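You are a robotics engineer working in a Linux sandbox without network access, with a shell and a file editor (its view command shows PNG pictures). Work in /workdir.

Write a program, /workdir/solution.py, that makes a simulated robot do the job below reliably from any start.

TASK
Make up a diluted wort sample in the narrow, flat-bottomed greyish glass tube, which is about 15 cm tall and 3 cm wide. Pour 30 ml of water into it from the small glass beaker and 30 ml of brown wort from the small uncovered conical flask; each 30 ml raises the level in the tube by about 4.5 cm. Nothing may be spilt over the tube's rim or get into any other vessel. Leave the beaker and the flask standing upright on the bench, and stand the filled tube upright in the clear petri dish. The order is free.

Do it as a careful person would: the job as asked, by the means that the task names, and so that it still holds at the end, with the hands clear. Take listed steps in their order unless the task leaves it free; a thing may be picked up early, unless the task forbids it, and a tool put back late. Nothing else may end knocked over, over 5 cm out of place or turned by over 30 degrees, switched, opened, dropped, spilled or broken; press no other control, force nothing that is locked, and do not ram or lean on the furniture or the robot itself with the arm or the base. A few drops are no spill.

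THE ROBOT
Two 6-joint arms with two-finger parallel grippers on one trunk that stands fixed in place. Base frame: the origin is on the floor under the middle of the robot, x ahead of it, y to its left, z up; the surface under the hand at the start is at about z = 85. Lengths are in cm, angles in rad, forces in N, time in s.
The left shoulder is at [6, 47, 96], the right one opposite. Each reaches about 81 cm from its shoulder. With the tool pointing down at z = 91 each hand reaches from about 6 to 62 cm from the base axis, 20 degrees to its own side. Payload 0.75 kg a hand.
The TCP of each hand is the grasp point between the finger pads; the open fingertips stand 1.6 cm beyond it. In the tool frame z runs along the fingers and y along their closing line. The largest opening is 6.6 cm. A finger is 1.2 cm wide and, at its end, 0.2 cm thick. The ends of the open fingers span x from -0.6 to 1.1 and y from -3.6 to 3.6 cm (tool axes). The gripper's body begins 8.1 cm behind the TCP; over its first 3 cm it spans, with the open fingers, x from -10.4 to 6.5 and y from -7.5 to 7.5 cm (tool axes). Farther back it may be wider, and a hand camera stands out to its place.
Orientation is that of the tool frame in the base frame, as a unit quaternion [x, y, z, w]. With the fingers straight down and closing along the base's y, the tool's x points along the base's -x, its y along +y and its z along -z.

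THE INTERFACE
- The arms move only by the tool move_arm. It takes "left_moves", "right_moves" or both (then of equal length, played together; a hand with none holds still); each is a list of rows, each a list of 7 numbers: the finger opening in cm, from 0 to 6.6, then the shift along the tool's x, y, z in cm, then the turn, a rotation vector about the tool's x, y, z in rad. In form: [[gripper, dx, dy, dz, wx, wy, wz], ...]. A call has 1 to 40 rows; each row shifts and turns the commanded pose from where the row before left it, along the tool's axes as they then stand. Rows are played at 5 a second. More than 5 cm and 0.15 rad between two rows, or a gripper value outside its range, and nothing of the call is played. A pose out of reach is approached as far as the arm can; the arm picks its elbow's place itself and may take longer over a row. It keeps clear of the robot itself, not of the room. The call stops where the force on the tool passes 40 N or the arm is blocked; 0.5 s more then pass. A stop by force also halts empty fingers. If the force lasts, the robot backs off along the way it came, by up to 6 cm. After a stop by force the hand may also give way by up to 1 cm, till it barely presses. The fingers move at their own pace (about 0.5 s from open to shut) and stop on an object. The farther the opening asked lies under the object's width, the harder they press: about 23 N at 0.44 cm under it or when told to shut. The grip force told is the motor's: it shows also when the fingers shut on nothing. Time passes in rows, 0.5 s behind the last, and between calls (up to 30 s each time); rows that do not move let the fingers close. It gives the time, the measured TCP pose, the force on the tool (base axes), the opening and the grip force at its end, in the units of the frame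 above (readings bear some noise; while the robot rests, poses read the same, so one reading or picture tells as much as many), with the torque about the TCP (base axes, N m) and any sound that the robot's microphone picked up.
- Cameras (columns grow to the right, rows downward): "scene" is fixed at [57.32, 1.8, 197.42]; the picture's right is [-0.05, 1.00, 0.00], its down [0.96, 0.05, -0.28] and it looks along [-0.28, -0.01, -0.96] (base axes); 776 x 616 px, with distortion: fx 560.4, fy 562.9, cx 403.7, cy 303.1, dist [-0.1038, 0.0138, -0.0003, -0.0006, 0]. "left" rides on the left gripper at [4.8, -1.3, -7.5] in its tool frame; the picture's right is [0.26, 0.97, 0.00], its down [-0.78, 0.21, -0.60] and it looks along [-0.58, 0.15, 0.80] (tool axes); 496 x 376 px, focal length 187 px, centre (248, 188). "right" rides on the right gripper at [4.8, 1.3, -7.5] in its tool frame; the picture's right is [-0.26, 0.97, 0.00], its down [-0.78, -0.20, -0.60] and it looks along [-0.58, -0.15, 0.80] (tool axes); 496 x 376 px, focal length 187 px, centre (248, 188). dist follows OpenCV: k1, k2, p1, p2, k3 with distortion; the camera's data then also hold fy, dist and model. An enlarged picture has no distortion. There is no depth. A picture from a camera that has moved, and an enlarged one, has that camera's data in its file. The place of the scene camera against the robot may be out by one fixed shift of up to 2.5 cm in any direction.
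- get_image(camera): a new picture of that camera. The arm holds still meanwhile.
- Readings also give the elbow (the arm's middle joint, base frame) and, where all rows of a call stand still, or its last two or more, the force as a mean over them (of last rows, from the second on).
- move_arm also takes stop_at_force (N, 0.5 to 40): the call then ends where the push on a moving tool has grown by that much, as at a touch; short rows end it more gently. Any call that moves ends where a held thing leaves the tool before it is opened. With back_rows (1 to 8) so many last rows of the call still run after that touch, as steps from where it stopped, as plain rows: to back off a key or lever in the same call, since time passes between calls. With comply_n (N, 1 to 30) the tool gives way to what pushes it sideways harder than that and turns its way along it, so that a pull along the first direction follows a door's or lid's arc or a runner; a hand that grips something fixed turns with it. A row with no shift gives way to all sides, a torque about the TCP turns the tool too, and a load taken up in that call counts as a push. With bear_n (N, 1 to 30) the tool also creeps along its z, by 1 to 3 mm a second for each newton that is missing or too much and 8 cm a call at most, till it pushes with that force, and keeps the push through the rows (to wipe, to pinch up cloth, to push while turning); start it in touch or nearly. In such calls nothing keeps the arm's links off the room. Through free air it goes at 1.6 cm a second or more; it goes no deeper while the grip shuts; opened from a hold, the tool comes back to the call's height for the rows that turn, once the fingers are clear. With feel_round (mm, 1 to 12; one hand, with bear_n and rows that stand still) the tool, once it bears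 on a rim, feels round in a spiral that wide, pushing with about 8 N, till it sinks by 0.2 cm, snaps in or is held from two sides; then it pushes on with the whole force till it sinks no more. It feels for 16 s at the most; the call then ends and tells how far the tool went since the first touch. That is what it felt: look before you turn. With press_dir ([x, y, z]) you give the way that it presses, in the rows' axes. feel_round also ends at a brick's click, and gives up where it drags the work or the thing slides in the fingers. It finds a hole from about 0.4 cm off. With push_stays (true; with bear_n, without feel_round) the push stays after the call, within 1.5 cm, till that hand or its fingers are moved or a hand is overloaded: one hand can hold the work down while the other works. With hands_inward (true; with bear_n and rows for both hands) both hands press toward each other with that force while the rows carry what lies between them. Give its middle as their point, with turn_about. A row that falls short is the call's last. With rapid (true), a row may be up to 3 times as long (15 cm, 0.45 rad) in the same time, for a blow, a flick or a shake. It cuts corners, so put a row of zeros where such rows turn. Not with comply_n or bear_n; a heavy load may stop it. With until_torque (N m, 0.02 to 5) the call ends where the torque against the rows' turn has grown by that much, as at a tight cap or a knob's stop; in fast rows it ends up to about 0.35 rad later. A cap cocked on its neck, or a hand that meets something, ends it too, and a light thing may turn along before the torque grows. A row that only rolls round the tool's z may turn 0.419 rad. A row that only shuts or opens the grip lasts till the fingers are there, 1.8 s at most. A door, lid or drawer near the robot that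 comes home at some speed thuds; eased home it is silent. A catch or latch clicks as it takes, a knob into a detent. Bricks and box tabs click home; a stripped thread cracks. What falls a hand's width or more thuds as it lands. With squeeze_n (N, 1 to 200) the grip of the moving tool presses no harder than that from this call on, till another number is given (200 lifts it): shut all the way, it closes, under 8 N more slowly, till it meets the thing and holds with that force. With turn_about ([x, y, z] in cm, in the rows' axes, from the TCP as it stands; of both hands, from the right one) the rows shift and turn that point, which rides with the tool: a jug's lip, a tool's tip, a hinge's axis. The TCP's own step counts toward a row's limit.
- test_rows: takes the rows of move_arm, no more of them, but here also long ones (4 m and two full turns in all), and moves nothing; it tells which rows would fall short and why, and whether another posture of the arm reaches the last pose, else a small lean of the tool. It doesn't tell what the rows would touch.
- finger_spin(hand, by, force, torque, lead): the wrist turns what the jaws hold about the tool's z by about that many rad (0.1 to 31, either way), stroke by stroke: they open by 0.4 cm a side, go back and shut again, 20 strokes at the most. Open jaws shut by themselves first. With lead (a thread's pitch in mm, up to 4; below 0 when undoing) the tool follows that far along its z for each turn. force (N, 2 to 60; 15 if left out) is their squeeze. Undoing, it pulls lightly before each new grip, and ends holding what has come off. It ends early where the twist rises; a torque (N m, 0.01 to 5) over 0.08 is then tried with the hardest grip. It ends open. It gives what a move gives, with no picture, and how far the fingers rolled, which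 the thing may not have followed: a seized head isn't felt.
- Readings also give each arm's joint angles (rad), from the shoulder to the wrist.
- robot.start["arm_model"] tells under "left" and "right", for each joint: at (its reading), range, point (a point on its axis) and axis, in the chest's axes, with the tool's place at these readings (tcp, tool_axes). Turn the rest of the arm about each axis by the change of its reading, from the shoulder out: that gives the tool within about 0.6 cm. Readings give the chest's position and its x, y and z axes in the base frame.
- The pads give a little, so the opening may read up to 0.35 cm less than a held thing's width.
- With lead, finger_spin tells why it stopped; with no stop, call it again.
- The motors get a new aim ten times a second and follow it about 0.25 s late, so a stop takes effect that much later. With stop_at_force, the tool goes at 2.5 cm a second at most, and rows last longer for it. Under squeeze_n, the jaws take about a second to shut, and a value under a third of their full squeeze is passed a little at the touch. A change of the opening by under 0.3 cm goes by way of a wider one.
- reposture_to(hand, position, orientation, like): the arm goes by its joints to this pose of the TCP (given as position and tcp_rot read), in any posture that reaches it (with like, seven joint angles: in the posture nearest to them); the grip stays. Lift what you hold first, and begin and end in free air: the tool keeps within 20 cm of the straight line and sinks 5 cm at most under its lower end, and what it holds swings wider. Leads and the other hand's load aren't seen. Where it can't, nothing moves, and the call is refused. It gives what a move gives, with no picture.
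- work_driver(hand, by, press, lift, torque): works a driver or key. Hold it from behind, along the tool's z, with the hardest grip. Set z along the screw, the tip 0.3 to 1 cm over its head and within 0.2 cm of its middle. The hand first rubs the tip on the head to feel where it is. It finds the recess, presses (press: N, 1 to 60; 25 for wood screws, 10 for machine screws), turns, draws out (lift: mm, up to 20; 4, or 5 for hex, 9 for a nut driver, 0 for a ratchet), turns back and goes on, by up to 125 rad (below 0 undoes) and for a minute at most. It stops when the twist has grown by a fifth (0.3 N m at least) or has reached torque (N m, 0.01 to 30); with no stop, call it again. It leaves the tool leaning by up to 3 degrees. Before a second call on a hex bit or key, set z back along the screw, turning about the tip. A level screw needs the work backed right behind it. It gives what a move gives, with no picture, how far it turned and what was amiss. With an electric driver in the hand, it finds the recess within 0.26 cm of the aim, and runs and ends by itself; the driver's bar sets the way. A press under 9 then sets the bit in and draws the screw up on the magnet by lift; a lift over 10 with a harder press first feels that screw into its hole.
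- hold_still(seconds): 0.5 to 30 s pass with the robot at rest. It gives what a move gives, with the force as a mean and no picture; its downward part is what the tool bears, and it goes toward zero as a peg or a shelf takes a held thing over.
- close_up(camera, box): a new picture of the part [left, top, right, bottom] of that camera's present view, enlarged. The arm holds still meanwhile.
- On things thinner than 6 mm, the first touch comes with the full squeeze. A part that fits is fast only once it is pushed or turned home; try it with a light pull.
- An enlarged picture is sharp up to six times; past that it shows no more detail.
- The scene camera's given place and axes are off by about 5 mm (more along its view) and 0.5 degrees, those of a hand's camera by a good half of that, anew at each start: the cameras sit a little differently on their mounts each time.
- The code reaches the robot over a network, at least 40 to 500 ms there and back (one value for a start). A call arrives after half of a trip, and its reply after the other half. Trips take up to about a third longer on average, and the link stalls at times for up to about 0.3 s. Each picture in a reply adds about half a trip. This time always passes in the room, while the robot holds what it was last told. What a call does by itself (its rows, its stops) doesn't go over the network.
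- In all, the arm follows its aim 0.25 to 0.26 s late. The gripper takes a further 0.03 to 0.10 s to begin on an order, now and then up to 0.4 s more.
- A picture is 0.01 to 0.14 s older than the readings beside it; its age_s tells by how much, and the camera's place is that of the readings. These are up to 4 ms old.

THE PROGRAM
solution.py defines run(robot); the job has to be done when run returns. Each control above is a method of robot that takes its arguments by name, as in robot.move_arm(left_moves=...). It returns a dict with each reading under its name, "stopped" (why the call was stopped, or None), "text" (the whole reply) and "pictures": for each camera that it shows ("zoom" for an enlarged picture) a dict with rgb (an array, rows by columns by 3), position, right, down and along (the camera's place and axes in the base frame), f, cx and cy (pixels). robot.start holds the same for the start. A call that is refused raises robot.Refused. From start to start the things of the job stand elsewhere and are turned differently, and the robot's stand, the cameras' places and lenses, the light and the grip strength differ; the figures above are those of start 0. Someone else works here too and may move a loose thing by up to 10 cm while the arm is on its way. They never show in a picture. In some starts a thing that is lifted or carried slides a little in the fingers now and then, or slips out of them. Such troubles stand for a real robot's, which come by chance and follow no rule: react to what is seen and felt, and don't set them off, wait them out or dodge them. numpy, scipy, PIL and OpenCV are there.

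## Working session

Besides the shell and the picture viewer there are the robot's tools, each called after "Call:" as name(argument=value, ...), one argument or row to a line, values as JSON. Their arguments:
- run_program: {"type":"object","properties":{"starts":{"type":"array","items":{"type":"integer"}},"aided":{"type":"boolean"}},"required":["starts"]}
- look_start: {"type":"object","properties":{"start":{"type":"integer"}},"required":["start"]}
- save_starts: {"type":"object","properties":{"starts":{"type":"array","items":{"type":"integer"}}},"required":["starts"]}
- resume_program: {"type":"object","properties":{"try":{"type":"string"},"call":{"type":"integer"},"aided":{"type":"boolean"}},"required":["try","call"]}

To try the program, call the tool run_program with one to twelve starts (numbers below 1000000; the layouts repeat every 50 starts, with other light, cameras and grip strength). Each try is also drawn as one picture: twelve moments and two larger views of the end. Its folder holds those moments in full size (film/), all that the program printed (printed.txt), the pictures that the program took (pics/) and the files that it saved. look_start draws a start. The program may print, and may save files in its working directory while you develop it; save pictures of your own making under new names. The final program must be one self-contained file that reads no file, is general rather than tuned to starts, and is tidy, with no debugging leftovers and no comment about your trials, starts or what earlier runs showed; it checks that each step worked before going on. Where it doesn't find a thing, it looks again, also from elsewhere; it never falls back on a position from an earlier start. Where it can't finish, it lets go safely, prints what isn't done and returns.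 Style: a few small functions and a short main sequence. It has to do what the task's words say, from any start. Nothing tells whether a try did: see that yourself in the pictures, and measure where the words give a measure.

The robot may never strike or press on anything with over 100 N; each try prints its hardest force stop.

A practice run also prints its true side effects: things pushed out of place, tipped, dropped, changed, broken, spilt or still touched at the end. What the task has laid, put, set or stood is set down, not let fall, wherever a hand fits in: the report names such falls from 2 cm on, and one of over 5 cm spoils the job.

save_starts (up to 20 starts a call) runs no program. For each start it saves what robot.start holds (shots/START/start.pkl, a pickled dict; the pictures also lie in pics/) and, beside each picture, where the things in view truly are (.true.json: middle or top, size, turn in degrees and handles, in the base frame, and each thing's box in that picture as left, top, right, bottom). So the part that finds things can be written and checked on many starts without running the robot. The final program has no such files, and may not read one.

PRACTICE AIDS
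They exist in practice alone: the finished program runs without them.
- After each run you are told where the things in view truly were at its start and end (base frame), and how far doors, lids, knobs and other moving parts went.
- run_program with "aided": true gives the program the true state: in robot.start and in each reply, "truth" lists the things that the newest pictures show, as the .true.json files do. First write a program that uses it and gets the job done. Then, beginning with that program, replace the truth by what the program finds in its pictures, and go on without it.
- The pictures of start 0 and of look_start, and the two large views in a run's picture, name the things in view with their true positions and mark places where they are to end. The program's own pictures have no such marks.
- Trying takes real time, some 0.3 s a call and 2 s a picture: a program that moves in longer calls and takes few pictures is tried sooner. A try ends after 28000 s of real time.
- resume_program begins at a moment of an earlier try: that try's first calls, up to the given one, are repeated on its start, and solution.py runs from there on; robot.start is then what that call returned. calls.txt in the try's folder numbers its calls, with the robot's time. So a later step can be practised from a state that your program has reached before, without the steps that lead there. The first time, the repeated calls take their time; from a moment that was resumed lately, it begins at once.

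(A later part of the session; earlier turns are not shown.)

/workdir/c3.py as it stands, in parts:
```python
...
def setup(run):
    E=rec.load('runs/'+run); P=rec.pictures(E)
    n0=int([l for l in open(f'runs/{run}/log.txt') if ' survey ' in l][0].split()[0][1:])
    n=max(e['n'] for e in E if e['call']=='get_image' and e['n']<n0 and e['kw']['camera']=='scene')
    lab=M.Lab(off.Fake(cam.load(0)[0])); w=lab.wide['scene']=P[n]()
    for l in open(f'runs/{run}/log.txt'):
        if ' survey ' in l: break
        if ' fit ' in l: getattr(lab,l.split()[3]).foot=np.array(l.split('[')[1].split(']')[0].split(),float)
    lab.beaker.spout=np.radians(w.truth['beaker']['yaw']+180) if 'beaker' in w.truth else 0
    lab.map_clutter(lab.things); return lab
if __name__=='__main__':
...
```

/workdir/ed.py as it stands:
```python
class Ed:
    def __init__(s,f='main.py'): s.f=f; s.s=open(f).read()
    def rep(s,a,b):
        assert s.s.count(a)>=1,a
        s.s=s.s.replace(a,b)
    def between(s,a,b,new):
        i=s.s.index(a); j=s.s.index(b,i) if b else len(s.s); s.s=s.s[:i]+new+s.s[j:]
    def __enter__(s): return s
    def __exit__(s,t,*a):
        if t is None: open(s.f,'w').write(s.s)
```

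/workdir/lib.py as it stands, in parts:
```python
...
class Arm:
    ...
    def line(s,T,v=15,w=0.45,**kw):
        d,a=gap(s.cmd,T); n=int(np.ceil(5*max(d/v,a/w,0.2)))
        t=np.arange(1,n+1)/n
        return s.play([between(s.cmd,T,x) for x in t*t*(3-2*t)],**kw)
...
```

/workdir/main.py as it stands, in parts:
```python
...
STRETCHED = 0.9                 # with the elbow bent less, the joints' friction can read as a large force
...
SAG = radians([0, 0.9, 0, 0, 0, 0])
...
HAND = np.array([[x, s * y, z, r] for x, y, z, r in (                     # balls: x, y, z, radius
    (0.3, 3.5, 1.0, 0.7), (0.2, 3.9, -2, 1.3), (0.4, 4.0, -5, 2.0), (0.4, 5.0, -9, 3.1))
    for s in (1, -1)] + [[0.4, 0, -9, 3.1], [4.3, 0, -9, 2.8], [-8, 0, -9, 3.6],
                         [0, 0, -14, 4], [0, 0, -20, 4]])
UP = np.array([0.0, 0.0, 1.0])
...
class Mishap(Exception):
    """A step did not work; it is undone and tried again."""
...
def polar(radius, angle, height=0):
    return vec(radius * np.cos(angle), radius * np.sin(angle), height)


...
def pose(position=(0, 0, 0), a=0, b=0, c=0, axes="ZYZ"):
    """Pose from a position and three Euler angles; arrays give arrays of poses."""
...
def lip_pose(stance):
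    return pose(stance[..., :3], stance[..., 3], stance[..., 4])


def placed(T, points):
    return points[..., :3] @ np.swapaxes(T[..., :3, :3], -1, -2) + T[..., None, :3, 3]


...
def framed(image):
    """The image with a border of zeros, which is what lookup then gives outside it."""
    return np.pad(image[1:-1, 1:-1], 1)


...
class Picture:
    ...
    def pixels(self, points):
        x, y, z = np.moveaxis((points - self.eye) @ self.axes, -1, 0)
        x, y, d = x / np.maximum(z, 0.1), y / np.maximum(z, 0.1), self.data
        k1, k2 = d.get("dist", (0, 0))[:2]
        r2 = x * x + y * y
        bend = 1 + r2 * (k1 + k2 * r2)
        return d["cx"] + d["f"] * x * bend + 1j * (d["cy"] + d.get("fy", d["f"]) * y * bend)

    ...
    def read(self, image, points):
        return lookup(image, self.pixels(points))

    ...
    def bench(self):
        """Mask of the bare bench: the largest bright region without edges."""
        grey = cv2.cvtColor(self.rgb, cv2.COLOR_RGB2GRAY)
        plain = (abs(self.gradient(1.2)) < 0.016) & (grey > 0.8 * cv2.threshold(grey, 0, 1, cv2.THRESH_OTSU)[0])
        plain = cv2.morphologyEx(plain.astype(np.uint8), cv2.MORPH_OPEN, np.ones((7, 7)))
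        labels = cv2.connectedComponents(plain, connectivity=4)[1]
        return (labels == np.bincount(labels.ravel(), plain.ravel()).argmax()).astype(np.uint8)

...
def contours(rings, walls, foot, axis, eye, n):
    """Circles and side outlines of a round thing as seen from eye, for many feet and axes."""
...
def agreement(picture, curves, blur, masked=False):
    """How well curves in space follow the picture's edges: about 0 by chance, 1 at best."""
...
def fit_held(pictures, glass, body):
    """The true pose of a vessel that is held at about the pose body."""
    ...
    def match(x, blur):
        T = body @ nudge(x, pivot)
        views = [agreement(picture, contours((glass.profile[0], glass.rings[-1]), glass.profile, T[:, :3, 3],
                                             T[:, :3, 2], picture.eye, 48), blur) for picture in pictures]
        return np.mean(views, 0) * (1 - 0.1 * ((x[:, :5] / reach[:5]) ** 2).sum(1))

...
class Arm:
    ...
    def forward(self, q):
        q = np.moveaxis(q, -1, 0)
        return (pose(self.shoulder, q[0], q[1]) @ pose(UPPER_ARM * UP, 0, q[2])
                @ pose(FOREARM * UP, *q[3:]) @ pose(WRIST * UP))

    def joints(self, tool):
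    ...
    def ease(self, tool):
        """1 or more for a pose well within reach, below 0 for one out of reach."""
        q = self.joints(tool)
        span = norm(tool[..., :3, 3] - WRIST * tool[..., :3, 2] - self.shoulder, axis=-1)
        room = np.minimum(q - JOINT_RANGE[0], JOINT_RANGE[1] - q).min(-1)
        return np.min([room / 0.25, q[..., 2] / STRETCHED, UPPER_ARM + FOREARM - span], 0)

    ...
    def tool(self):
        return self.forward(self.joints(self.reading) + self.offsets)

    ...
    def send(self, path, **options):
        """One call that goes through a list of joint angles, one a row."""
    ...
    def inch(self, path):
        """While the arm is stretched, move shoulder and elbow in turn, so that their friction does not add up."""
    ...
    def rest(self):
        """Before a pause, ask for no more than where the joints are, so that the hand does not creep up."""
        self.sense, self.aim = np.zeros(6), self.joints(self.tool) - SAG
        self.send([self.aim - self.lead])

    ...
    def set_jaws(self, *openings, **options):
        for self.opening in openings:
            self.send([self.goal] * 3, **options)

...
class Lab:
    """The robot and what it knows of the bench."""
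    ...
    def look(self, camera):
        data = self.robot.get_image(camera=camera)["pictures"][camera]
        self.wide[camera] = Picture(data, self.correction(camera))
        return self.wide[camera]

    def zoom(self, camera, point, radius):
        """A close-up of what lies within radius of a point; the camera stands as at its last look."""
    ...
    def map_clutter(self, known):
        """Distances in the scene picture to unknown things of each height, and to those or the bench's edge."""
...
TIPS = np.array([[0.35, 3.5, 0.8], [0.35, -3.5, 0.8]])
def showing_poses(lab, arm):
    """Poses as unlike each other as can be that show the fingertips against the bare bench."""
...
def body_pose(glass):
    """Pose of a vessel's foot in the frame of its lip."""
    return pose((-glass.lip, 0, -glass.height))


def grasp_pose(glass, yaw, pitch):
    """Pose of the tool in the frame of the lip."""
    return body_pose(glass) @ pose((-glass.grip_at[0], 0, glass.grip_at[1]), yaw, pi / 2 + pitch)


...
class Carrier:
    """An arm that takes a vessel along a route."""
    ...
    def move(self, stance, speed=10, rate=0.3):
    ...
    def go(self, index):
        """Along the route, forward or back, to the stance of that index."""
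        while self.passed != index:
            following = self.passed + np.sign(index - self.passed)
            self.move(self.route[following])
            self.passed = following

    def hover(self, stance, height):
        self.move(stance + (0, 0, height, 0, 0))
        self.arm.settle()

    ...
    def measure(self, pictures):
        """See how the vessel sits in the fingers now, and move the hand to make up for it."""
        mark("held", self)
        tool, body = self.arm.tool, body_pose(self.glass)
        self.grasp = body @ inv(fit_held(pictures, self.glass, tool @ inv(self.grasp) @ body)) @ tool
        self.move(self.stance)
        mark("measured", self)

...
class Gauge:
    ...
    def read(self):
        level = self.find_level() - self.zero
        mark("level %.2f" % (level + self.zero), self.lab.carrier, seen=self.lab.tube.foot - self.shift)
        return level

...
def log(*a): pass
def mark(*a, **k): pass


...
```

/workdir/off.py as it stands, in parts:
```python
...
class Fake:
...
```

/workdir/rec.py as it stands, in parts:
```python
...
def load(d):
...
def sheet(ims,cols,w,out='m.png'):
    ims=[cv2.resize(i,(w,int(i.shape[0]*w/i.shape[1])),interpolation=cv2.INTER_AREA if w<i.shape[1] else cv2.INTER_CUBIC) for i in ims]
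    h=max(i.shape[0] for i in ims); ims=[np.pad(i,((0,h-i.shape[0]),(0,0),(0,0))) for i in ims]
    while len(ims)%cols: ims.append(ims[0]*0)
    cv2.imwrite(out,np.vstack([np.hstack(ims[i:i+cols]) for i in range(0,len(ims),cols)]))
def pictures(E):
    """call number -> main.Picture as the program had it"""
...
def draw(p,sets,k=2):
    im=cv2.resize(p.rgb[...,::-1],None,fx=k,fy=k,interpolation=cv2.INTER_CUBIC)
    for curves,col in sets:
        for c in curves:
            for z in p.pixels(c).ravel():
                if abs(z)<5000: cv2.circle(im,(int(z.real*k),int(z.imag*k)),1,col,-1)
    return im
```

View /workdir/m.png

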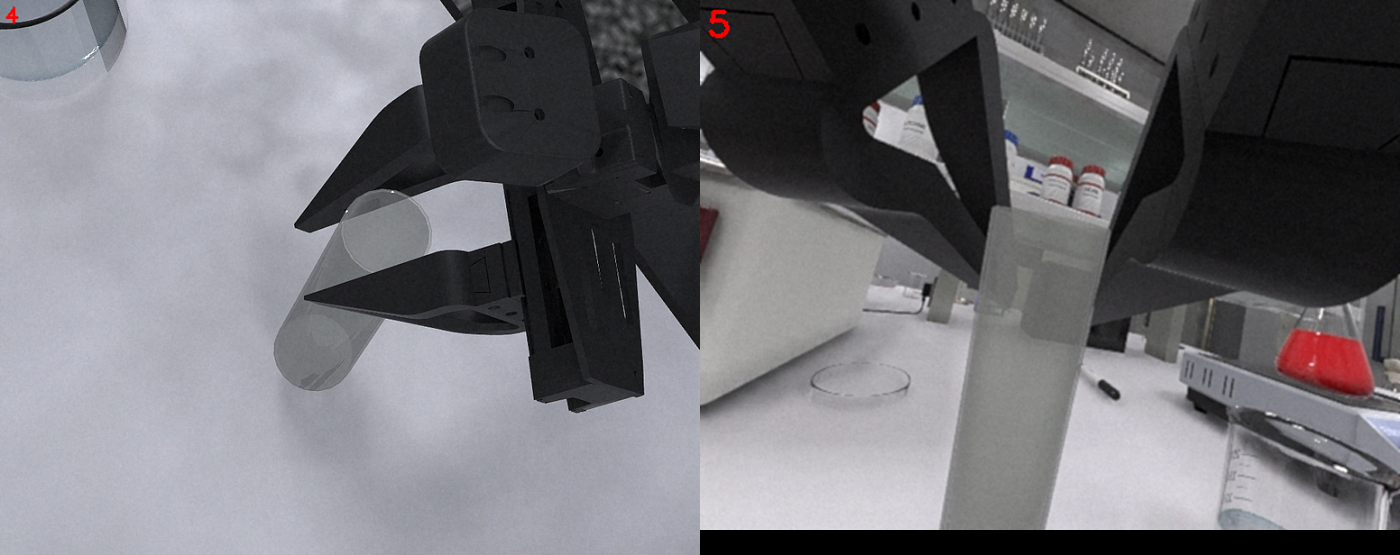

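```bash
cd /workdir; python3 - <<'E'
from ed import Ed
with Ed() as e:
    e.rep("reach = np.array([0.8, 1.5, 1.5, 0.3, 0.1, 0])","reach = np.array([0.8, 1.5, glass.height - glass.grip_at[1], 0.3, 0.1, 0])")
E
cat > h1.py <<'E'
import rec,main as M,numpy as np,off,cam,cv2
from main import *
M.log=print
E=rec.load('runs/030_start686'); P=rec.pictures(E); tool=[e for e in E if e.get('mark')=='x'][0]['tool']
lab=M.Lab(off.Fake(cam.load(0)[0])); g=lab.tube
grasp=grasp_pose(g,-pi/2,0.51); body=tool@inv(grasp)@body_pose(g)
ps=[P[4](),P[5]()]
for use in ([0],[1],[0,1],[0,1],[0,1]):
    T=fit_held([ps[i] for i in use],g,body); print(use,placed(T,np.array([[0,0,7.5]])),np.degrees(np.arccos(T[2,2])))
rec.sheet([rec.draw(p,[(contours(g.rings,g.profile,X[:3,3],X[:3,2],p.eye,90),c) for X,c in((body,(255,0,0)),(T,(0,0,255)))]) for p in ps],2,700)
E
python3 h1.py
```

```text
heldfit [ 0.29  0.62 -1.87] [-12.87   0.25] 0.1 0.42
[0] [[39.75 -5.   95.08]] 12.909826235087374
heldfit [-0.21  0.49  0.29] [-5.72 -1.05] 0.25 0.29
[1] [[39.27 -5.22 97.18]] 5.8394564344167925
heldfit [-0.05  0.61 -2.97] [-12.84   0.06] 0.13 0.3
[0, 1] [[39.6  -5.3  93.99]] 12.867998382299582
heldfit [-0.05  0.62 -2.97] [-12.82  -0.01] 0.13 0.31
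[0, 1] [[39.6  -5.29 93.98]] 12.854002879295521
heldfit [-0.06  0.61 -2.98] [-12.92  -0.02] 0.13 0.3
[0, 1] [[39.62 -5.3  93.98]] 12.954631698922805
```

View /workdir/m.png

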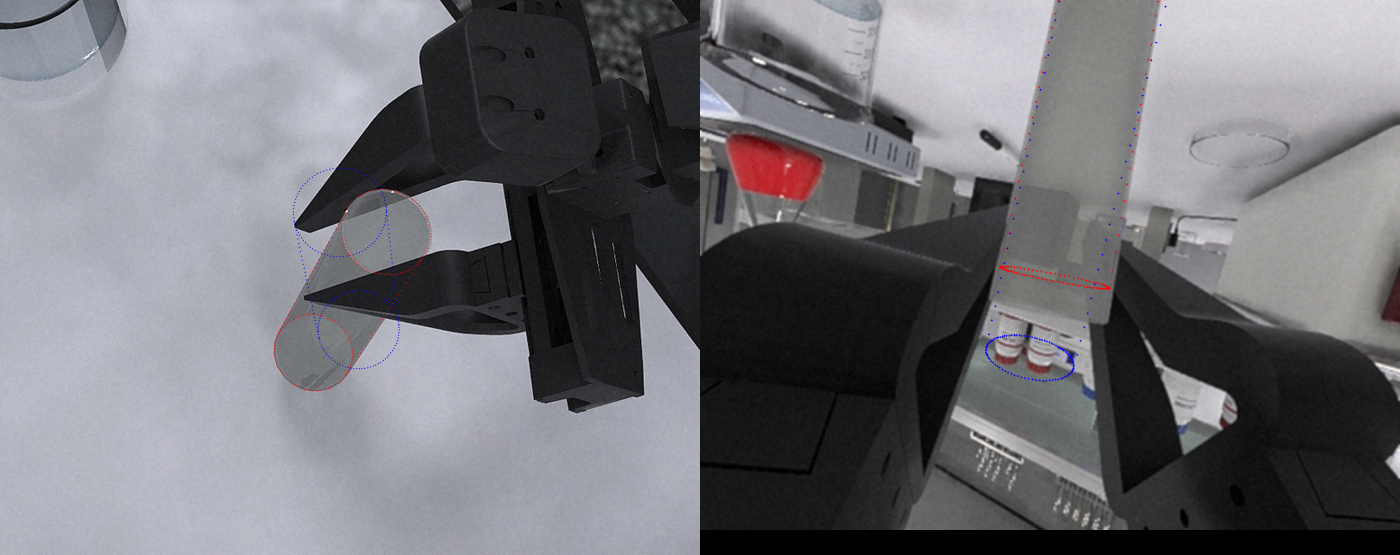

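```bash
cd /workdir; cat > sd.py <<'E'
"""progress of the hand per set-down step against the true foot height"""
import rec,glob,sys,numpy as np
free=[];land=[];rows=[]
for d in sorted(sum((glob.glob('runs/'+p+'*') for p in sys.argv[1:]),[])):
    try: E=rec.load(d)
    except Exception as x: continue
    for i,e in enumerate(E):
        if e.get('mark','').startswith('down'):
            j=max(k for k in range(i) if E[k].get('mark')=='held'); a=e['arm']; g=e['glass']
            S=[x for x in E[j:i] if x.get('mark') in('held','~')]
            z=np.array([x['tool'][2,3] for x in S]); f=np.array([x['truth'][g]['foot_top_z'][0] for x in S])
            F=[x['read'][a+'_contact_force'][2] for x in E[j:i] if 'read' in x]
            rows.append((d[5:],g,-np.diff(z),f-f.min(),np.array(F)))
for d,g,p,f,F in rows:
    for k in range(len(p)):
        (free if f[k+1]>0.25 else land if f[k]<0.05 else []).append((k,p[k],F[k],d,g))
for k in range(7):
    a=np.array([x[1:3] for x in free if x[0]==k]); b=np.array([x[1:3] for x in land if x[0]==k])
    print(k,len(a),np.percentile(a,[0,3,50,100],axis=0).T.ravel() if len(a) else '', len(b),np.percentile(b,[0,50,90,100],axis=0).T.ravel() if len(b) else '')
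for x in sorted(free,key=lambda x:x[1])[:12]: print(x)
print([ (d,g,f[-2].round(1),p[-1].round(2)) for d,g,p,f,F in rows if f[-2]>0.35])
E
python3 sd.py 023 025 028
```

```text
0 96 [ 0.12  0.34  1.28  1.89 -8.8   0.23  5.2   7.2 ] 0 
1 96 [-0.06  0.32  0.6   0.88 -6.3   2.56  5.1   8.1 ] 0 
2 94 [ 0.18  0.4   0.59  0.82 -5.3   1.6   5.1   6.8 ] 1 [ 0.04  0.04  0.04  0.04 12.5  12.5  12.5  12.5 ]
3 94 [-0.01  0.45  0.6   0.8  -2.2   2.    5.1   7.8 ] 2 [-0.01 -0.    0.01  0.01  9.6  12.25 14.37 14.9 ]
4 91 [ 0.33  0.45  0.61  0.73 -5.9   3.07  5.1   7.8 ] 2 [ 0.02  0.04  0.06  0.06 12.3  14.7  16.62 17.1 ]
5 52 [0.29 0.41 0.57 0.73 0.5  2.71 4.8  6.5 ] 2 [-0.    0.01  0.01  0.02  9.5  12.35 14.63 15.2 ]
6 0  22 [-0.01  0.04  0.1   0.11  6.1  13.05 17.32 20.5 ]
(1, np.float64(-0.06111082548527236), np.float64(2.8), '023_start34', 'tube')
(3, np.float64(-0.013937886591079973), np.float64(1.6), '023_start23', 'tube')
(0, np.float64(0.11907618871953218), np.float64(4.2), '023_start5', 'tube')
(2, np.float64(0.17644115072408795), np.float64(3.3), '028_start529', 'beaker')
(1, np.float64(0.21712438369780784), np.float64(4.6), '028_start111', 'tube')
(1, np.float64(0.26000746681073394), np.float64(-6.3), '023_start23', 'tube')
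(0, np.float64(0.2766053120760006), np.float64(5.0), '028_start738', 'tube')
(5, np.float64(0.28993629391074194), np.float64(4.3), '023_start23', 'tube')
(0, np.float64(0.30692749498696514), np.float64(6.0), '023_start21', 'tube')
(2, np.float64(0.31914160990339724), np.float64(1.4), '028_start738', 'beaker')
(1, np.float64(0.32991621965062734), np.float64(4.7), '025_start320', 'beaker')
(4, np.float64(0.33470215902720213), np.float64(0.8), '023_start23', 'tube')
[('023_start2', 'beaker', np.float64(0.4), np.float64(0.44)), ('023_start2', 'tube', np.float64(0.7), np.float64(0.65)), ('023_start2', 'flask', np.float64(0.5), np.float64(0.56)), ('023_start2', 'tube', np.float64(0.4), np.float64(0.46)), ('023_start21', 'tube', np.float64(0.6), np.float64(0.58)), ('023_start23', 'tube', np.float64(0.6), np.float64(0.62)), ('023_start34', 'tube', np.float64(0.6), np.float64(0.6)), ('023_start37', 'beaker', np.float64(0.4), np.float64(0.49)), ('023_start37', 'tube', np.float64(0.5), np.float64(0.57)), ('023_start5', 'beaker', np.float64(0.6), np.float64(0.56)), ('023_start5', 'tube', np.float64(0.6), np.float64(0.59)), ('023_start5', 'tube', np.float64(0.5), np.float64(0.47)), ('025_start111', 'flask', np.float64(0.5), np.float64(0.5)), ('025_start111', 'tube', np.float64(0.4), np.float64(0.46)), ('025_start162', 'tube', np.float64(0.6), np.float64(0.55)), ('025_start162', 'beaker', np.float64(0.6), np.float64(0.53)), ('025_start162', 'tube', np.float64(0.7), np.float64(0.69)), ('025_start268', 'beaker', np.float64(0.6), np.float64(0.6)), ('025_start320', 'flask', np.float64(0.5), np.float64(0.53)), ('025_start320', 'beaker', np.float64(0.5), np.float64(0.48)), ('025_start320', 'tube', np.float64(0.7), np.float64(0.63)), ('025_start37', 'tube', np.float64(0.6), np.float64(0.62)),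 ('025_start372', 'beaker', np.float64(0.4), np.float64(0.49)), ('025_start372', 'tube', np.float64(0.5), np.float64(0.54)), ('025_start372', 'flask', np.float64(0.4), np.float64(0.3)), ('025_start372', 'tube', np.float64(0.7), np.float64(0.65)), ('025_start425', 'tube', np.float64(0.5), np.float64(0.5)), ('028_start111', 'beaker', np.float64(0.5), np.float64(0.52)), ('028_start111', 'tube', np.float64(0.7), np.float64(0.66)), ('028_start111', 'tube', np.float64(0.6), np.float64(0.57)), ('028_start372', 'flask', np.float64(0.5), np.float64(0.48)), ('028_start372', 'tube', np.float64(0.6), np.float64(0.57)), ('028_start529', 'flask', np.float64(0.6), np.float64(0.59)), ('028_start529', 'beaker', np.float64(0.6), np.float64(0.63)), ('028_start529', 'tube', np.float64(0.5), np.float64(0.5)), ('028_start581', 'tube', np.float64(0.4), np.float64(0.4)), ('028_start633', 'tube', np.float64(0.4), np.float64(0.41)), ('028_start633', 'tube', np.float64(0.6), np.float64(0.56)), ('028_start686', 'beaker', np.float64(0.5), np.float64(0.49)), ('028_start738', 'tube', np.float64(0.6), np.float64(0.62)), ('028_start789', 'tube', np.float64(0.7), np.float64(0.62))]
```

```bash
cd /workdir; cat > q1.py <<'E'
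"""sector scores of survey close-ups"""
import rec,glob,sys,numpy as np,main as M,off,cam,re
from main import *
lab=M.Lab(off.Fake(cam.load(0)[0])); out={}
for d in sorted(sum((glob.glob('runs/'+p+'*') for p in sys.argv[1:]),[])):
    try: E=rec.load(d)
    except Exception: continue
    P=rec.pictures(E); L=open(d+'/log.txt').read().split('\n')
    for i,l in enumerate(L):
        m=re.match(r'#(\d+) t=(\d+) fit (\w+) \[(.*)\] (.*)',l)
        if not m or not any(' survey ' in x and abs(int(x.split()[1][2:])-int(m[2]))<3 for x in L[i:i+8]) or float(m[5])<0.29: continue
        p=P[int(m[1])](); g=getattr(lab,m[3]); foot=np.array(m[4].split(),float)
        ok=g.name in p.truth and norm(foot[:2]-p.truth[g.name]['centre'][:2])<3
        a=np.arange(8)[:,None]*pi/4+np.linspace(0,pi,31)
        s=agreement(p,[foot+polar(r,a,h) for r,h in g.rings],2.0)
        e=[agreement(p,[foot+polar(r,np.linspace(0,2*pi,61),h)],2.0) for r,h in g.rings]
        out.setdefault((g.name,ok),[]).append((float(m[5]),s.min(),min(e),d[5:],m[1]))
for k,v in out.items():
    print(k,len(v),np.percentile([x[:3] for x in v],[0,2,10,50],axis=0).T.ravel())
    print('   ',[(x[0],round(float(x[1]),2),round(float(x[2]),2),x[3],x[4]) for x in sorted(v,key=lambda x:x[1])[:5]])
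E
python3 q1.py 023 025 028
```

```text
('flask', np.True_) 124 [0.62 0.63 0.67 0.71 0.45 0.5  0.53 0.61 0.52 0.53 0.56 0.63]
    [(0.69, 0.45, 0.53, '028_start477', '8'), (0.62, 0.46, 0.54, '023_start34', '173'), (0.63, 0.5, 0.54, '023_start34', '248'), (0.63, 0.5, 0.52, '023_start34', '75'), (0.63, 0.51, 0.53, '023_start34', '45')]
('beaker', np.True_) 124 [0.61 0.61 0.64 0.78 0.41 0.42 0.49 0.7  0.48 0.5  0.54 0.74]
    [(0.62, 0.41, 0.5, '023_start2', '67'), (0.61, 0.41, 0.48, '023_start2', '164'), (0.61, 0.41, 0.49, '023_start2', '253'), (0.62, 0.42, 0.5, '023_start2', '35'), (0.61, 0.43, 0.5, '028_start581', '307')]
('dish', np.True_) 124 [0.69 0.7  0.75 0.81 0.52 0.63 0.66 0.77 0.68 0.69 0.75 0.81]
    [(0.71, 0.52, 0.68, '023_start5', '295'), (0.84, 0.53, 0.71, '023_start21', '367'), (0.81, 0.63, 0.77, '028_start789', '324'), (0.7, 0.63, 0.69, '025_start425', '222'), (0.7, 0.63, 0.7, '025_start425', '80')]
('tube', np.True_) 121 [0.42 0.45 0.49 0.61 0.23 0.23 0.28 0.42 0.17 0.26 0.3  0.43]
    [(0.55, 0.23, 0.36, '028_start581', '233'), (0.43, 0.23, 0.26, '028_start372', '338'), (0.59, 0.23, 0.39, '023_start37', '354'), (0.42, 0.23, 0.29, '023_start5', '296'), (0.5, 0.23, 0.38, '028_start789', '325')]
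('tube', np.False_) 4 [ 0.41  0.41  0.42  0.45 -0.03 -0.03 -0.02 -0.01  0.09  0.09  0.09  0.1 ]
    [(0.46, -0.03, 0.11, '028_start686', '118'), (0.44, -0.02, 0.09, '028_start686', '162'), (0.41, -0.01, 0.1, '028_start686', '132'), (0.45, -0.0, 0.09, '028_start686', '119')]
```

```bash
cd /workdir; cp main_v10.py main.py; python3 - <<'E'
from ed import Ed
with Ed() as e:
    e.rep('''def fit_held(pictures, glass, body):
    """The true pose of a vessel that is held at about the pose body."""''','''def fit_held(pictures, glass, body):
    """The true pose of a vessel that is held at about the pose body. Its height takes two views."""''')
    e.rep("reach = np.array([0.8, 1.5, 1.5, 0.3, 0.1, 0])","reach = np.r_[(0.8, 1.5, 1.5) if len(pictures) > 1 else (1.4, 1.8, 0), 0.33, 0.1, 0]")
    e.rep("(1 - 0.1 * ((x[:, :5] / reach[:5]) ** 2).sum(1))","(1 - 0.1 * ((x / (reach + 1e-9)) ** 2).sum(1))")
    e.rep('''def maximise(''','''def row_counts(poses):
    """How many rows it takes from each pose to the next at full speed."""
    steps = inv(poses[:-1]) @ poses[1:]
    return np.maximum(norm(steps[:, :3, 3], axis=1) / 3, Rotation.from_matrix(steps[:, :3, :3]).magnitude() / 0.11)


def maximise(''')
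    e.between("    def send(self, path","    def inch(self",'''    def send(self, path, **options):
        """Go to a list of joint angles and through it, one a row."""
        angles = np.array([self.joints(self.command), *map(self.motor_angles, path)])
        run_up = np.linspace(*angles[:2], int(row_counts(self.forward(angles[:2]))[0]) + 2)[1:-1]
        poses = self.forward(np.r_[run_up, angles[1:]])
        for part in np.split(poses, range(40, len(poses), 40)):
            steps = inv(np.r_[[self.command], part[:-1]]) @ part
            rows = np.c_[np.full(len(part), self.opening), steps[:, :3, 3],
                         Rotation.from_matrix(steps[:, :3, :3]).as_rotvec()]
            reply = self.lab.state = self.lab.robot.move_arm(**{self.name + "_moves": rows.tolist()}, **options)
            self.command, self.goal = part[-1], path[-1]
            if reply["stopped"] or "out of reach" in reply["text"]:
                self.command, self.goal, self.lead = self.reading, self.joints(self.tool), -SAG
                raise Mishap(reply["stopped"] or f"the {self.name} hand fell short")

    def play(self, path):
        """Like send, but going on gently after a stop that the joints' own friction may have caused."""
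        path = np.r_[np.linspace(self.goal, path[0], int(abs(path[0] - self.goal).max() / 0.03) + 2)[1:-1], path]
        try:
            self.send(path)
        except Mishap as why:
            if self.goal[2] > STRETCHED or "force" not in str(why):
                raise
            self.inch(path[norm(path - self.goal, axis=1).argmin():])

''')
    e.rep('''        steps = inv(self.forward(way[:-1])) @ self.forward(way[1:])
        rows = np.maximum(norm(steps[:, :3, 3], axis=1) / 3, Rotation.from_matrix(steps[:, :3, :3]).magnitude() / 0.11)
        rows = np.r_[0, np.cumsum(rows + 1e-3)]
''','''        rows = np.r_[0, np.cumsum(row_counts(self.forward(way)) + 1e-3)]
''')
    e.rep('''        found = score > least and norm(foot - near) < within
''','''        halves = np.arange(8)[:, None] * pi / 4 + np.linspace(0, pi, 31)
        all_round = agreement(picture, [foot + polar(r, halves, h) for r, h in glass.rings], 2.0).min() > 0.12
        found = score > least and all_round and norm(foot - near) < within
''')
    e.rep('show the fingertips against the bare bench."""','show the fingertips against something light."""')
    e.rep('''    hand, tips = placed(tools, HAND), placed(tools, TIPS)
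''','''    hand, tips = placed(tools, HAND), placed(tools, TIPS)
    light = wide.read(cv2.blur(framed(1 - wide.black), (35, 35)), tips).min(1)
''')
    e.rep("(wide.read(lab.room, tips).min(1) > 3)","(light > 0.97)")
    e.rep('''    eye = lab.look("scene").eye
    lab.map_clutter([])
    sightings = []
''','''    eye, sightings = lab.look("scene").eye, []
''')
    e.rep("def map_clutter(self, known):","def map_clutter(self):"); e.rep("for glass in known:","for glass in self.things:"); e.rep("self.map_clutter(self.things)","self.map_clutter()")
    e.between("    def set_down(self","        self.arm.set_jaws(self.arm.width + 0.6",'''    def straighten(self):
        """Hold the vessel upright again if it has turned in the fingers."""
        for _ in range(3):
            before = self.grasp
            self.measure([self.lab.zoom("scene", self.arm.tool[:3, 3] - 4 * UP, 10)])
            if abs(self.grasp - before)[:3, :3].max() < 0.06:
                break

    def set_down(self, stance):
        """Lower the vessel till the hand is felt to be held up, and let go."""
        if self.glass is self.lab.tube:
            self.straighten()
        self.hover(stance, 4.5)
        mark("held", self)
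        for height in np.linspace(3.1, -1.7, 9):
            before = self.arm.tool[2, 3]
            self.move(stance + (0, 0, height, 0, 0), 2)
            if self.lab.state[self.arm.name + "_contact_force"][2] > 7 + 15 * (before - self.arm.tool[2, 3]):
                break
        mark("down %.1f" % height, self)
        self.holding = False
        self.arm.rest()
''')
    e.rep("for tries in range(5):","for tries in range(7):")
E
cat ed.py; sed -i 's/lab.map_clutter(lab.things)/lab.map_clutter()/' *.py; cat > b1.py <<'E'
import sys,rec,numpy as np,cv2,main as M,off,cam,glob,os
from main import *
ims=[]
for run in sorted(sum((glob.glob('runs/'+p+'*') for p in sys.argv[1:]),[])):
    if not os.path.exists(run+'/rec.pkl'): continue
    E=rec.load(run); P=rec.pictures(E); w=P[min(P)]()
    lab=M.Lab(off.Fake(cam.load(0)[0])); lab.wide['scene']=w
    im=w.rgb[...,::-1].copy(); im[cv2.blur(framed(1 - w.black), (35, 35))>0.97,0]//=2
    T=[list(showing_poses(lab,a)) for a in lab.arms]
    for t,c in zip(T,((0,0,255),(255,0,0))):
        for x in t[:10]:
            a,b=w.pixels(placed(x,TIPS)); cv2.line(im,(int(a.real),int(a.imag)),(int(b.real),int(b.imag)),c,3)
    ims.append(im); print(run[5:],[len(t) for t in T],end='; ')
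rec.sheet(ims,3,480)
E
python3 b1.py 028
```

```text
class Ed:
    def __init__(s,f='main.py'): s.f=f; s.s=open(f).read()
    def rep(s,a,b):
        assert s.s.count(a)>=1,a
        s.s=s.s.replace(a,b)
    def between(s,a,b,new):
        i=s.s.index(a); j=s.s.index(b,i) if b else len(s.s); s.s=s.s[:i]+new+s.s[j:]
    def __enter__(s): return s
    def __exit__(s,t,*a):
        if t is None: open(s.f,'w').write(s.s)
028_start111 [16, 16]; 028_start372 [16, 16]; 028_start477 [16, 16]; 028_start529 [16, 16]; 028_start581 [16, 16]; 028_start633 [16, 16]; 028_start686 [16, 16]; 028_start738 [16, 16]; 028_start789 [16, 16]; 
```

View /workdir/m.png

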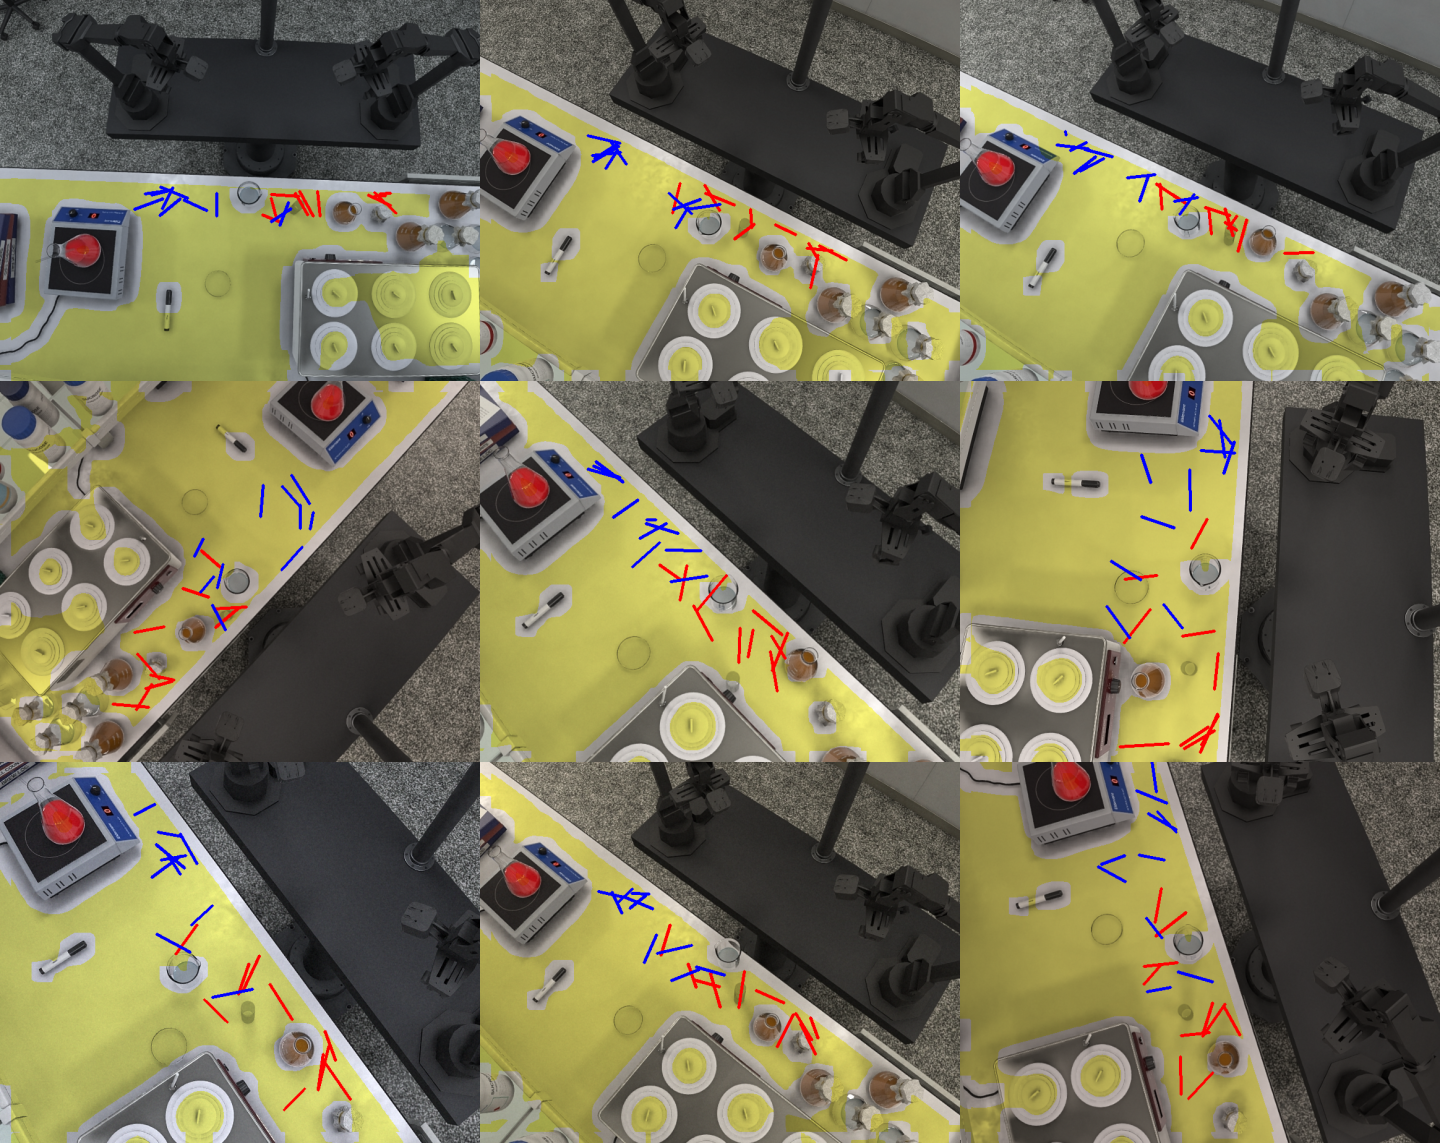

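```bash
cd /workdir; cat > solution.py <<'E'
import sys; sys.path.insert(0,'/workdir')
import importlib, harness, numpy as np, os
importlib.reload(harness)
def job(r):
    import main as M
    take=M.Carrier.take; g=np.random.default_rng(int(os.getcwd().split('start')[-1]))
    def skew(self):
        if self.glass.name!='tube': return take(self)
        nominal=self.grasp; pitch=-np.arcsin(nominal[2,2])
        d=g.uniform(.15,.26)*(1 if pitch<0.4 else g.choice([-1,1])); dz=g.uniform(0,2.3)
        odd=M.pose((0,0,dz))@nominal@M.pose(b=d)
        if self.arm.ease(M.lip_pose(self.route[:2])@odd).min()>0.5: self.grasp=odd; M.log('SKEW',np.degrees(d),dz)
        take(self); self.grasp=nominal; self.move(self.stance)
    M.Carrier.take=skew
    M.run(r)
def run(robot): harness.run(robot,job)
E
cp solution.py skew_solution.py
```

```text
(no output)
```

Call:
run_program(
  starts=[477,686,803,808,813,819],
  aided=true,
)

```text
start 477: the program ran to its end; ended at 646 s after 380 calls; force stops 0; side effects: none; picture: runs/031_start477/film.png
truly, at the start (base frame, cm): small beaker middle [47.3, -0.8, 89.8], turned 105.0 degrees; comparison tube middle [45.8, 12.5, 92.5], turned 68.0 degrees; culture bench top [60.0, -35.0, 85.0], turned 180.0 degrees; small wort flask middle [41.8, 22.3, 92.1], turned 180.0 degrees; petri dish middle [60.6, -14.4, 85.7], turned 122.0 degrees; paper cover middle [40.5, 64.6, 101.3], turned -177.0 degrees; paper cover middle [52.2, 48.0, 101.0], turned -177.0 degrees; paper cover middle [52.1, 59.5, 100.9], turned -156.0 degrees; paper cover middle [44.3, 37.3, 89.3], turned 180.0 degrees; large wort flask middle [40.5, 64.6, 93.8], turned -177.0 degrees; large wort flask middle [52.2, 48.0, 93.8], turned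 -177.0 degrees; large water flask middle [52.1, 59.5, 93.8], turned -156.0 degrees; paper cover middle [52.4, 72.5, 100.9], turned -157.0 degrees; bath lid middle [69.8, 52.1, 104.4], turned -160.0 degrees; bath ring middle [69.8, 52.1, 103.2], turned 180.0 degrees; large water flask middle [52.4, 72.5, 93.8], turned -157.0 degrees
truly, at the end (base frame, cm): small beaker middle [49.1, -25.0, 89.8], turned 60.0 degrees; comparison tube middle [60.6, -14.5, 92.9], turned -28.0 degrees; culture bench top [60.0, -35.0, 85.0], turned 180.0 degrees; small wort flask middle [41.3, 22.0, 92.1], turned -178.0 degrees; petri dish middle [60.6, -14.4, 85.7], turned 122.0 degrees; paper cover middle [44.3, 37.3, 89.3], turned 180.0 degrees
truly, parts that move: bath temperature dial turns from 0 (shut) to 300 (open) degrees: 0 at the start, 0 to 0 on the way, 0 at the end; third bench drawer slides from 0 (shut) to 360 (open) mm: 0 at the start, 0 to 0 on the way, 0 at the end; second bench drawer slides from 0 (shut) to 360 (open) mm: 30 at the start, 30 to 30 on the way, 30 at the end; fourth bench drawer slides from 0 (shut) to 360 (open) mm: 0 at the start, 0 to 0 on the way, 0 at the end; hot plate dial turns from 0 (shut) to 270 (open) degrees: 0 at the start, 0 to 0 on the way, 0 at the end; bath power button slides from 0 (shut) to 2 (open) mm: -0 at the start, -0 to -0 on the way, -0 at the end
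Mishap: the beaker slipped from the fingers
Done: the tube stands in the dish, filled to 9.5 cm.

start 686: the program ran to its end; ended at 788 s after 464 calls; force stops 0; side effects: colour tube tipped; spilled 38 ml or g; something was spilt; picture: runs/031_start686/film.png
truly, at the start (base frame, cm): small beaker middle [51.1, -7.7, 89.8], turned -20.0 degrees; comparison tube middle [44.5, 9.3, 92.5], turned -19.0 degrees; culture bench top [55.0, -30.0, 85.0], turned -180.0 degrees; small wort flask middle [39.3, 22.4, 92.1], turned -83.0 degrees; petri dish middle [64.2, 4.3, 85.7], turned -51.0 degrees; paper cover middle [47.2, 53.0, 101.0], turned -177.0 degrees; paper cover middle [35.5, 69.6, 101.3], turned -177.0 degrees; paper cover middle [39.3, 42.3, 89.3], turned 180.0 degrees; paper cover middle [47.1, 64.5, 100.9], turned -155.0 degrees; thin glass rod middle [56.9, -55.8, 109.2], turned 180.0 degrees; large wort flask middle [47.2, 53.0, 93.8], turned -177.0 degrees; indicator flask middle [56.4, -56.0, 104.5], turned 180.0 degrees; hot plate dial middle [44.4, -63.5, 93.1], turned to 0.0 degrees (shut 0.0, open 270.0); large wort flask middle [35.5, 69.6, 93.8], turned -177.0 degrees; large water flask middle [47.1, 64.5, 93.8], turned -155.0 degrees; bath lid middle [64.8, 39.5, 104.4], turned -126.0 degrees
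truly, at the end (base frame, cm): small beaker middle [43.1, -23.1, 89.8], turned 1.0 degrees; comparison tube middle [61.4, 1.7, 87.9], turned -63.0 degrees; culture bench top [55.0, -30.0, 85.0], turned -180.0 degrees; small wort flask middle [39.6, 22.0, 92.1], turned -79.0 degrees; petri dish middle [64.5, 4.5, 85.7], turned -50.0 degrees; paper cover middle [39.3, 42.3, 89.3], turned 180.0 degrees
truly, parts that move: hot plate dial turns from 0 (shut) to 270 (open) degrees: 0 at the start, 0 to 0 on the way, 0 at the end; bath temperature dial turns from 0 (shut) to 300 (open) degrees: 0 at the start, 0 to 0 on the way, 0 at the end; bath power button slides from 0 (shut) to 2 (open) mm: -0 at the start, -0 to -0 on the way, -0 at the end; second bench drawer slides from 0 (shut) to 360 (open) mm: 30 at the start, 30 to 30 on the way, 30 at the end
Mishap: not seen standing on the bench: tube
Mishap: there is no free way to handle the tube
Mishap: there is no free way to handle the tube
Mishap: there is no free way to handle the tube
Mishap: there is no free way to handle the tube
Mishap: there is no free way to handle the tube
Mishap: there is no free way to handle the tube
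Not done: standing the tube in the dish

start 803: the program ran to its end; ended at 757 s after 384 calls; force stops 2, the hardest at 40 N; side effects: none; picture: runs/031_start803/film.png
truly, at the start (base frame, cm): small beaker middle [40.0, -10.7, 89.8], turned 31.0 degrees; comparison tube middle [33.6, 17.5, 92.5], turned 168.0 degrees; culture bench top [55.0, -30.0, 85.0], turned -180.0 degrees; small wort flask middle [45.4, 21.8, 92.1], turned -98.0 degrees; petri dish middle [54.9, 4.9, 85.7], turned 89.0 degrees; paper cover middle [47.2, 53.0, 101.0], turned -177.0 degrees; paper cover middle [35.5, 69.6, 101.3], turned -177.0 degrees; paper cover middle [39.3, 42.3, 89.3], turned 180.0 degrees; paper cover middle [47.1, 64.5, 100.9], turned -155.0 degrees; thin glass rod middle [56.9, -55.8, 109.2], turned 180.0 degrees; large wort flask middle [47.2, 53.0, 93.8], turned -177.0 degrees; indicator flask middle [56.4, -56.0, 104.5], turned 180.0 degrees; hot plate dial middle [44.4, -63.5, 93.1], turned to 0.0 degrees (shut 0.0, open 270.0); large wort flask middle [35.5, 69.6, 93.8], turned -177.0 degrees; large water flask middle [47.1, 64.5, 93.8], turned -155.0 degrees; bath lid middle [64.8, 39.5, 104.4], turned -126.0 degrees
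truly, at the end (base frame, cm): small beaker middle [40.0, -10.5, 89.8], turned 36.0 degrees; comparison tube middle [53.3, 4.8, 92.9], turned -163.0 degrees; culture bench top [55.0, -30.0, 85.0], turned -180.0 degrees; small wort flask middle [45.3, 21.4, 92.1], turned -98.0 degrees; petri dish middle [54.9, 4.9, 85.7], turned 89.0 degrees; paper cover middle [39.3, 42.3, 89.3], turned 180.0 degrees
truly, parts that move: hot plate dial turns from 0 (shut) to 270 (open) degrees: 0 at the start, 0 to 0 on the way, 0 at the end; bath temperature dial turns from 0 (shut) to 300 (open) degrees: 0 at the start, 0 to 0 on the way, 0 at the end; bath power button slides from 0 (shut) to 2 (open) mm: -0 at the start, -0 to -0 on the way, -0 at the end; second bench drawer slides from 0 (shut) to 360 (open) mm: 30 at the start, 30 to 30 on the way, 30 at the end; third bench drawer slides from 0 (shut) to 360 (open) mm: 0 at the start, 0 to 0 on the way, 0 at the end
Mishap: stopped in row 4 (right hand): the force on the tool passed its limit at 40 N (the readings are from after the stop); the commanded pose is now the measured one
Done: the tube stands in the dish, filled to 10.0 cm.

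start 808: the program ran to its end; ended at 732 s after 361 calls; force stops 0; side effects: none; picture: runs/031_start808/film.png
truly, at the start (base frame, cm): small beaker middle [40.0, -11.8, 89.8], turned -41.0 degrees; comparison tube middle [44.9, 10.5, 92.5], turned 17.0 degrees; culture bench top [60.0, -30.0, 85.0], turned 180.0 degrees; small wort flask middle [48.0, 26.1, 92.1], turned 82.0 degrees; petri dish middle [55.8, -2.0, 85.7], turned 84.0 degrees; paper cover middle [52.2, 53.0, 101.0], turned -177.0 degrees; paper cover middle [40.5, 69.6, 101.3], turned -177.0 degrees; paper cover middle [44.3, 42.3, 89.3], turned 180.0 degrees; paper cover middle [52.1, 64.5, 100.9], turned -156.0 degrees; large wort flask middle [52.2, 53.0, 93.8], turned -177.0 degrees; large wort flask middle [40.5, 69.6, 93.8], turned -177.0 degrees; large water flask middle [52.1, 64.5, 93.8], turned -156.0 degrees; bath lid middle [69.8, 39.5, 104.4], turned -126.0 degrees; bath ring middle [69.8, 39.5, 103.2], turned 180.0 degrees; bath lid middle [69.8, 57.1, 104.4], turned -160.0 degrees; bath ring middle [69.8, 57.1, 103.2], turned 180.0 degrees
truly, at the end (base frame, cm): small beaker middle [40.9, -11.8, 89.8], turned -33.0 degrees; comparison tube middle [56.5, -1.8, 92.9], turned 21.0 degrees; culture bench top [60.0, -30.0, 85.0], turned 180.0 degrees; small wort flask middle [48.2, 25.7, 92.1], turned 84.0 degrees; petri dish middle [55.8, -2.0, 85.7], turned 84.0 degrees; paper cover middle [44.3, 42.3, 89.3], turned 180.0 degrees
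truly, parts that move: bath temperature dial turns from 0 (shut) to 300 (open) degrees: 0 at the start, 0 to 0 on the way, 0 at the end; bath power button slides from 0 (shut) to 2 (open) mm: -0 at the start, -0 to -0 on the way, -0 at the end; hot plate dial turns from 0 (shut) to 270 (open) degrees: 0 at the start, 0 to 0 on the way, 0 at the end; third bench drawer slides from 0 (shut) to 360 (open) mm: 0 at the start, 0 to 0 on the way, 0 at the end; second bench drawer slides from 0 (shut) to 360 (open) mm: 30 at the start, 30 to 30 on the way, 30 at the end
Done: the tube stands in the dish, filled to 9.7 cm.

start 813: the program ran to its end; ended at 595 s after 316 calls; force stops 0; side effects: none; picture: runs/031_start813/film.png
truly, at the start (base frame, cm): small beaker middle [34.7, -7.6, 89.8], turned 28.0 degrees; comparison tube middle [46.6, 3.5, 92.5], turned -48.0 degrees; culture bench top [55.0, -35.0, 85.0], turned 180.0 degrees; small wort flask middle [45.0, 19.4, 92.1], turned 125.0 degrees; petri dish middle [64.7, -22.1, 85.7], turned -112.0 degrees; paper cover middle [47.2, 48.0, 101.0], turned -177.0 degrees; paper cover middle [35.5, 64.6, 101.3], turned -177.0 degrees; paper cover middle [47.1, 59.5, 100.9], turned -156.0 degrees; paper cover middle [39.3, 37.3, 89.3], turned 180.0 degrees; large wort flask middle [47.2, 48.0, 93.8], turned -177.0 degrees; large wort flask middle [35.5, 64.6, 93.8], turned -177.0 degrees; large water flask middle [47.1, 59.5, 93.8], turned -156.0 degrees; paper cover middle [47.4, 72.5, 100.9], turned -157.0 degrees; bath lid middle [64.8, 52.1, 104.4], turned -160.0 degrees; bath ring middle [64.8, 52.1, 103.2], turned 180.0 degrees; bath lid middle [64.8, 34.5, 104.4], turned -126.0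 degrees
truly, at the end (base frame, cm): small beaker middle [34.8, -7.8, 89.8], turned 39.0 degrees; comparison tube middle [64.9, -22.1, 92.9], turned -49.0 degrees; culture bench top [55.0, -35.0, 85.0], turned 180.0 degrees; small wort flask middle [45.1, 19.7, 92.1], turned 126.0 degrees; petri dish middle [64.7, -22.1, 85.7], turned -112.0 degrees; paper cover middle [39.3, 37.3, 89.3], turned 180.0 degrees; paper cover middle [47.2, 48.0, 101.0], turned -177.0 degrees
truly, parts that move: bath temperature dial turns from 0 (shut) to 300 (open) degrees: 0 at the start, 0 to 0 on the way, 0 at the end; bath power button slides from 0 (shut) to 2 (open) mm: -0 at the start, -0 to -0 on the way, -0 at the end; second bench drawer slides from 0 (shut) to 360 (open) mm: 30 at the start, 30 to 30 on the way, 30 at the end
Done: the tube stands in the dish, filled to 8.8 cm.

start 819: the program ran to its end; ended at 715 s after 413 calls; force stops 0; side effects: none; picture: runs/031_start819/film.png
truly, at the start (base frame, cm): small beaker middle [47.8, -8.3, 89.8], turned 39.0 degrees; comparison tube middle [52.2, 3.6, 92.5], turned 26.0 degrees; culture bench top [55.0, -35.0, 85.0], turned 180.0 degrees; small wort flask middle [43.9, 18.0, 92.1], turned 176.0 degrees; petri dish middle [63.3, -5.3, 85.7], turned 40.0 degrees; paper cover middle [47.2, 48.0, 101.0], turned -177.0 degrees; paper cover middle [35.5, 64.6, 101.3], turned -177.0 degrees; paper cover middle [47.1, 59.5, 100.9], turned -156.0 degrees; paper cover middle [39.3, 37.3, 89.3], turned 180.0 degrees; large wort flask middle [47.2, 48.0, 93.8], turned -177.0 degrees; large wort flask middle [35.5, 64.6, 93.8], turned -177.0 degrees; large water flask middle [47.1,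 59.5, 93.8], turned -156.0 degrees; paper cover middle [47.4, 72.5, 100.9], turned -157.0 degrees; bath lid middle [64.8, 52.1, 104.4], turned -160.0 degrees; bath ring middle [64.8, 52.1, 103.2], turned 180.0 degrees; bath lid middle [64.8, 34.5, 104.4], turned -126.0 degrees
truly, at the end (base frame, cm): small beaker middle [39.9, -28.8, 89.8], turned 68.0 degrees; comparison tube middle [61.5, -6.2, 92.9], turned 14.0 degrees; culture bench top [55.0, -35.0, 85.0], turned 180.0 degrees; small wort flask middle [44.0, 18.1, 92.1], turned 176.0 degrees; petri dish middle [63.3, -5.3, 85.7], turned 40.0 degrees; paper cover middle [39.3, 37.3, 89.3], turned 180.0 degrees; paper cover middle [47.2, 48.0, 101.0], turned -177.0 degrees
truly, parts that move: bath temperature dial turns from 0 (shut) to 300 (open) degrees: 0 at the start, 0 to 0 on the way, 0 at the end; bath power button slides from 0 (shut) to 2 (open) mm: -0 at the start, -0 to -0 on the way, -0 at the end; hot plate dial turns from 0 (shut) to 270 (open) degrees: 0 at the start, 0 to 0 on the way, 0 at the end; third bench drawer slides from 0 (shut) to 360 (open) mm: 0 at the start, 0 to 0 on the way, 0 at the end; fourth bench drawer slides from 0 (shut) to 360 (open) mm: 0 at the start, 0 to 0 on the way, 0 at the end; second bench drawer slides from 0 (shut) to 360 (open) mm: 30 at the start, 30 to 30 on the way, 30 at the end
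Mishap: the dish is not seen where it was
Done: the tube stands in the dish, filled to 9.5 cm.
```

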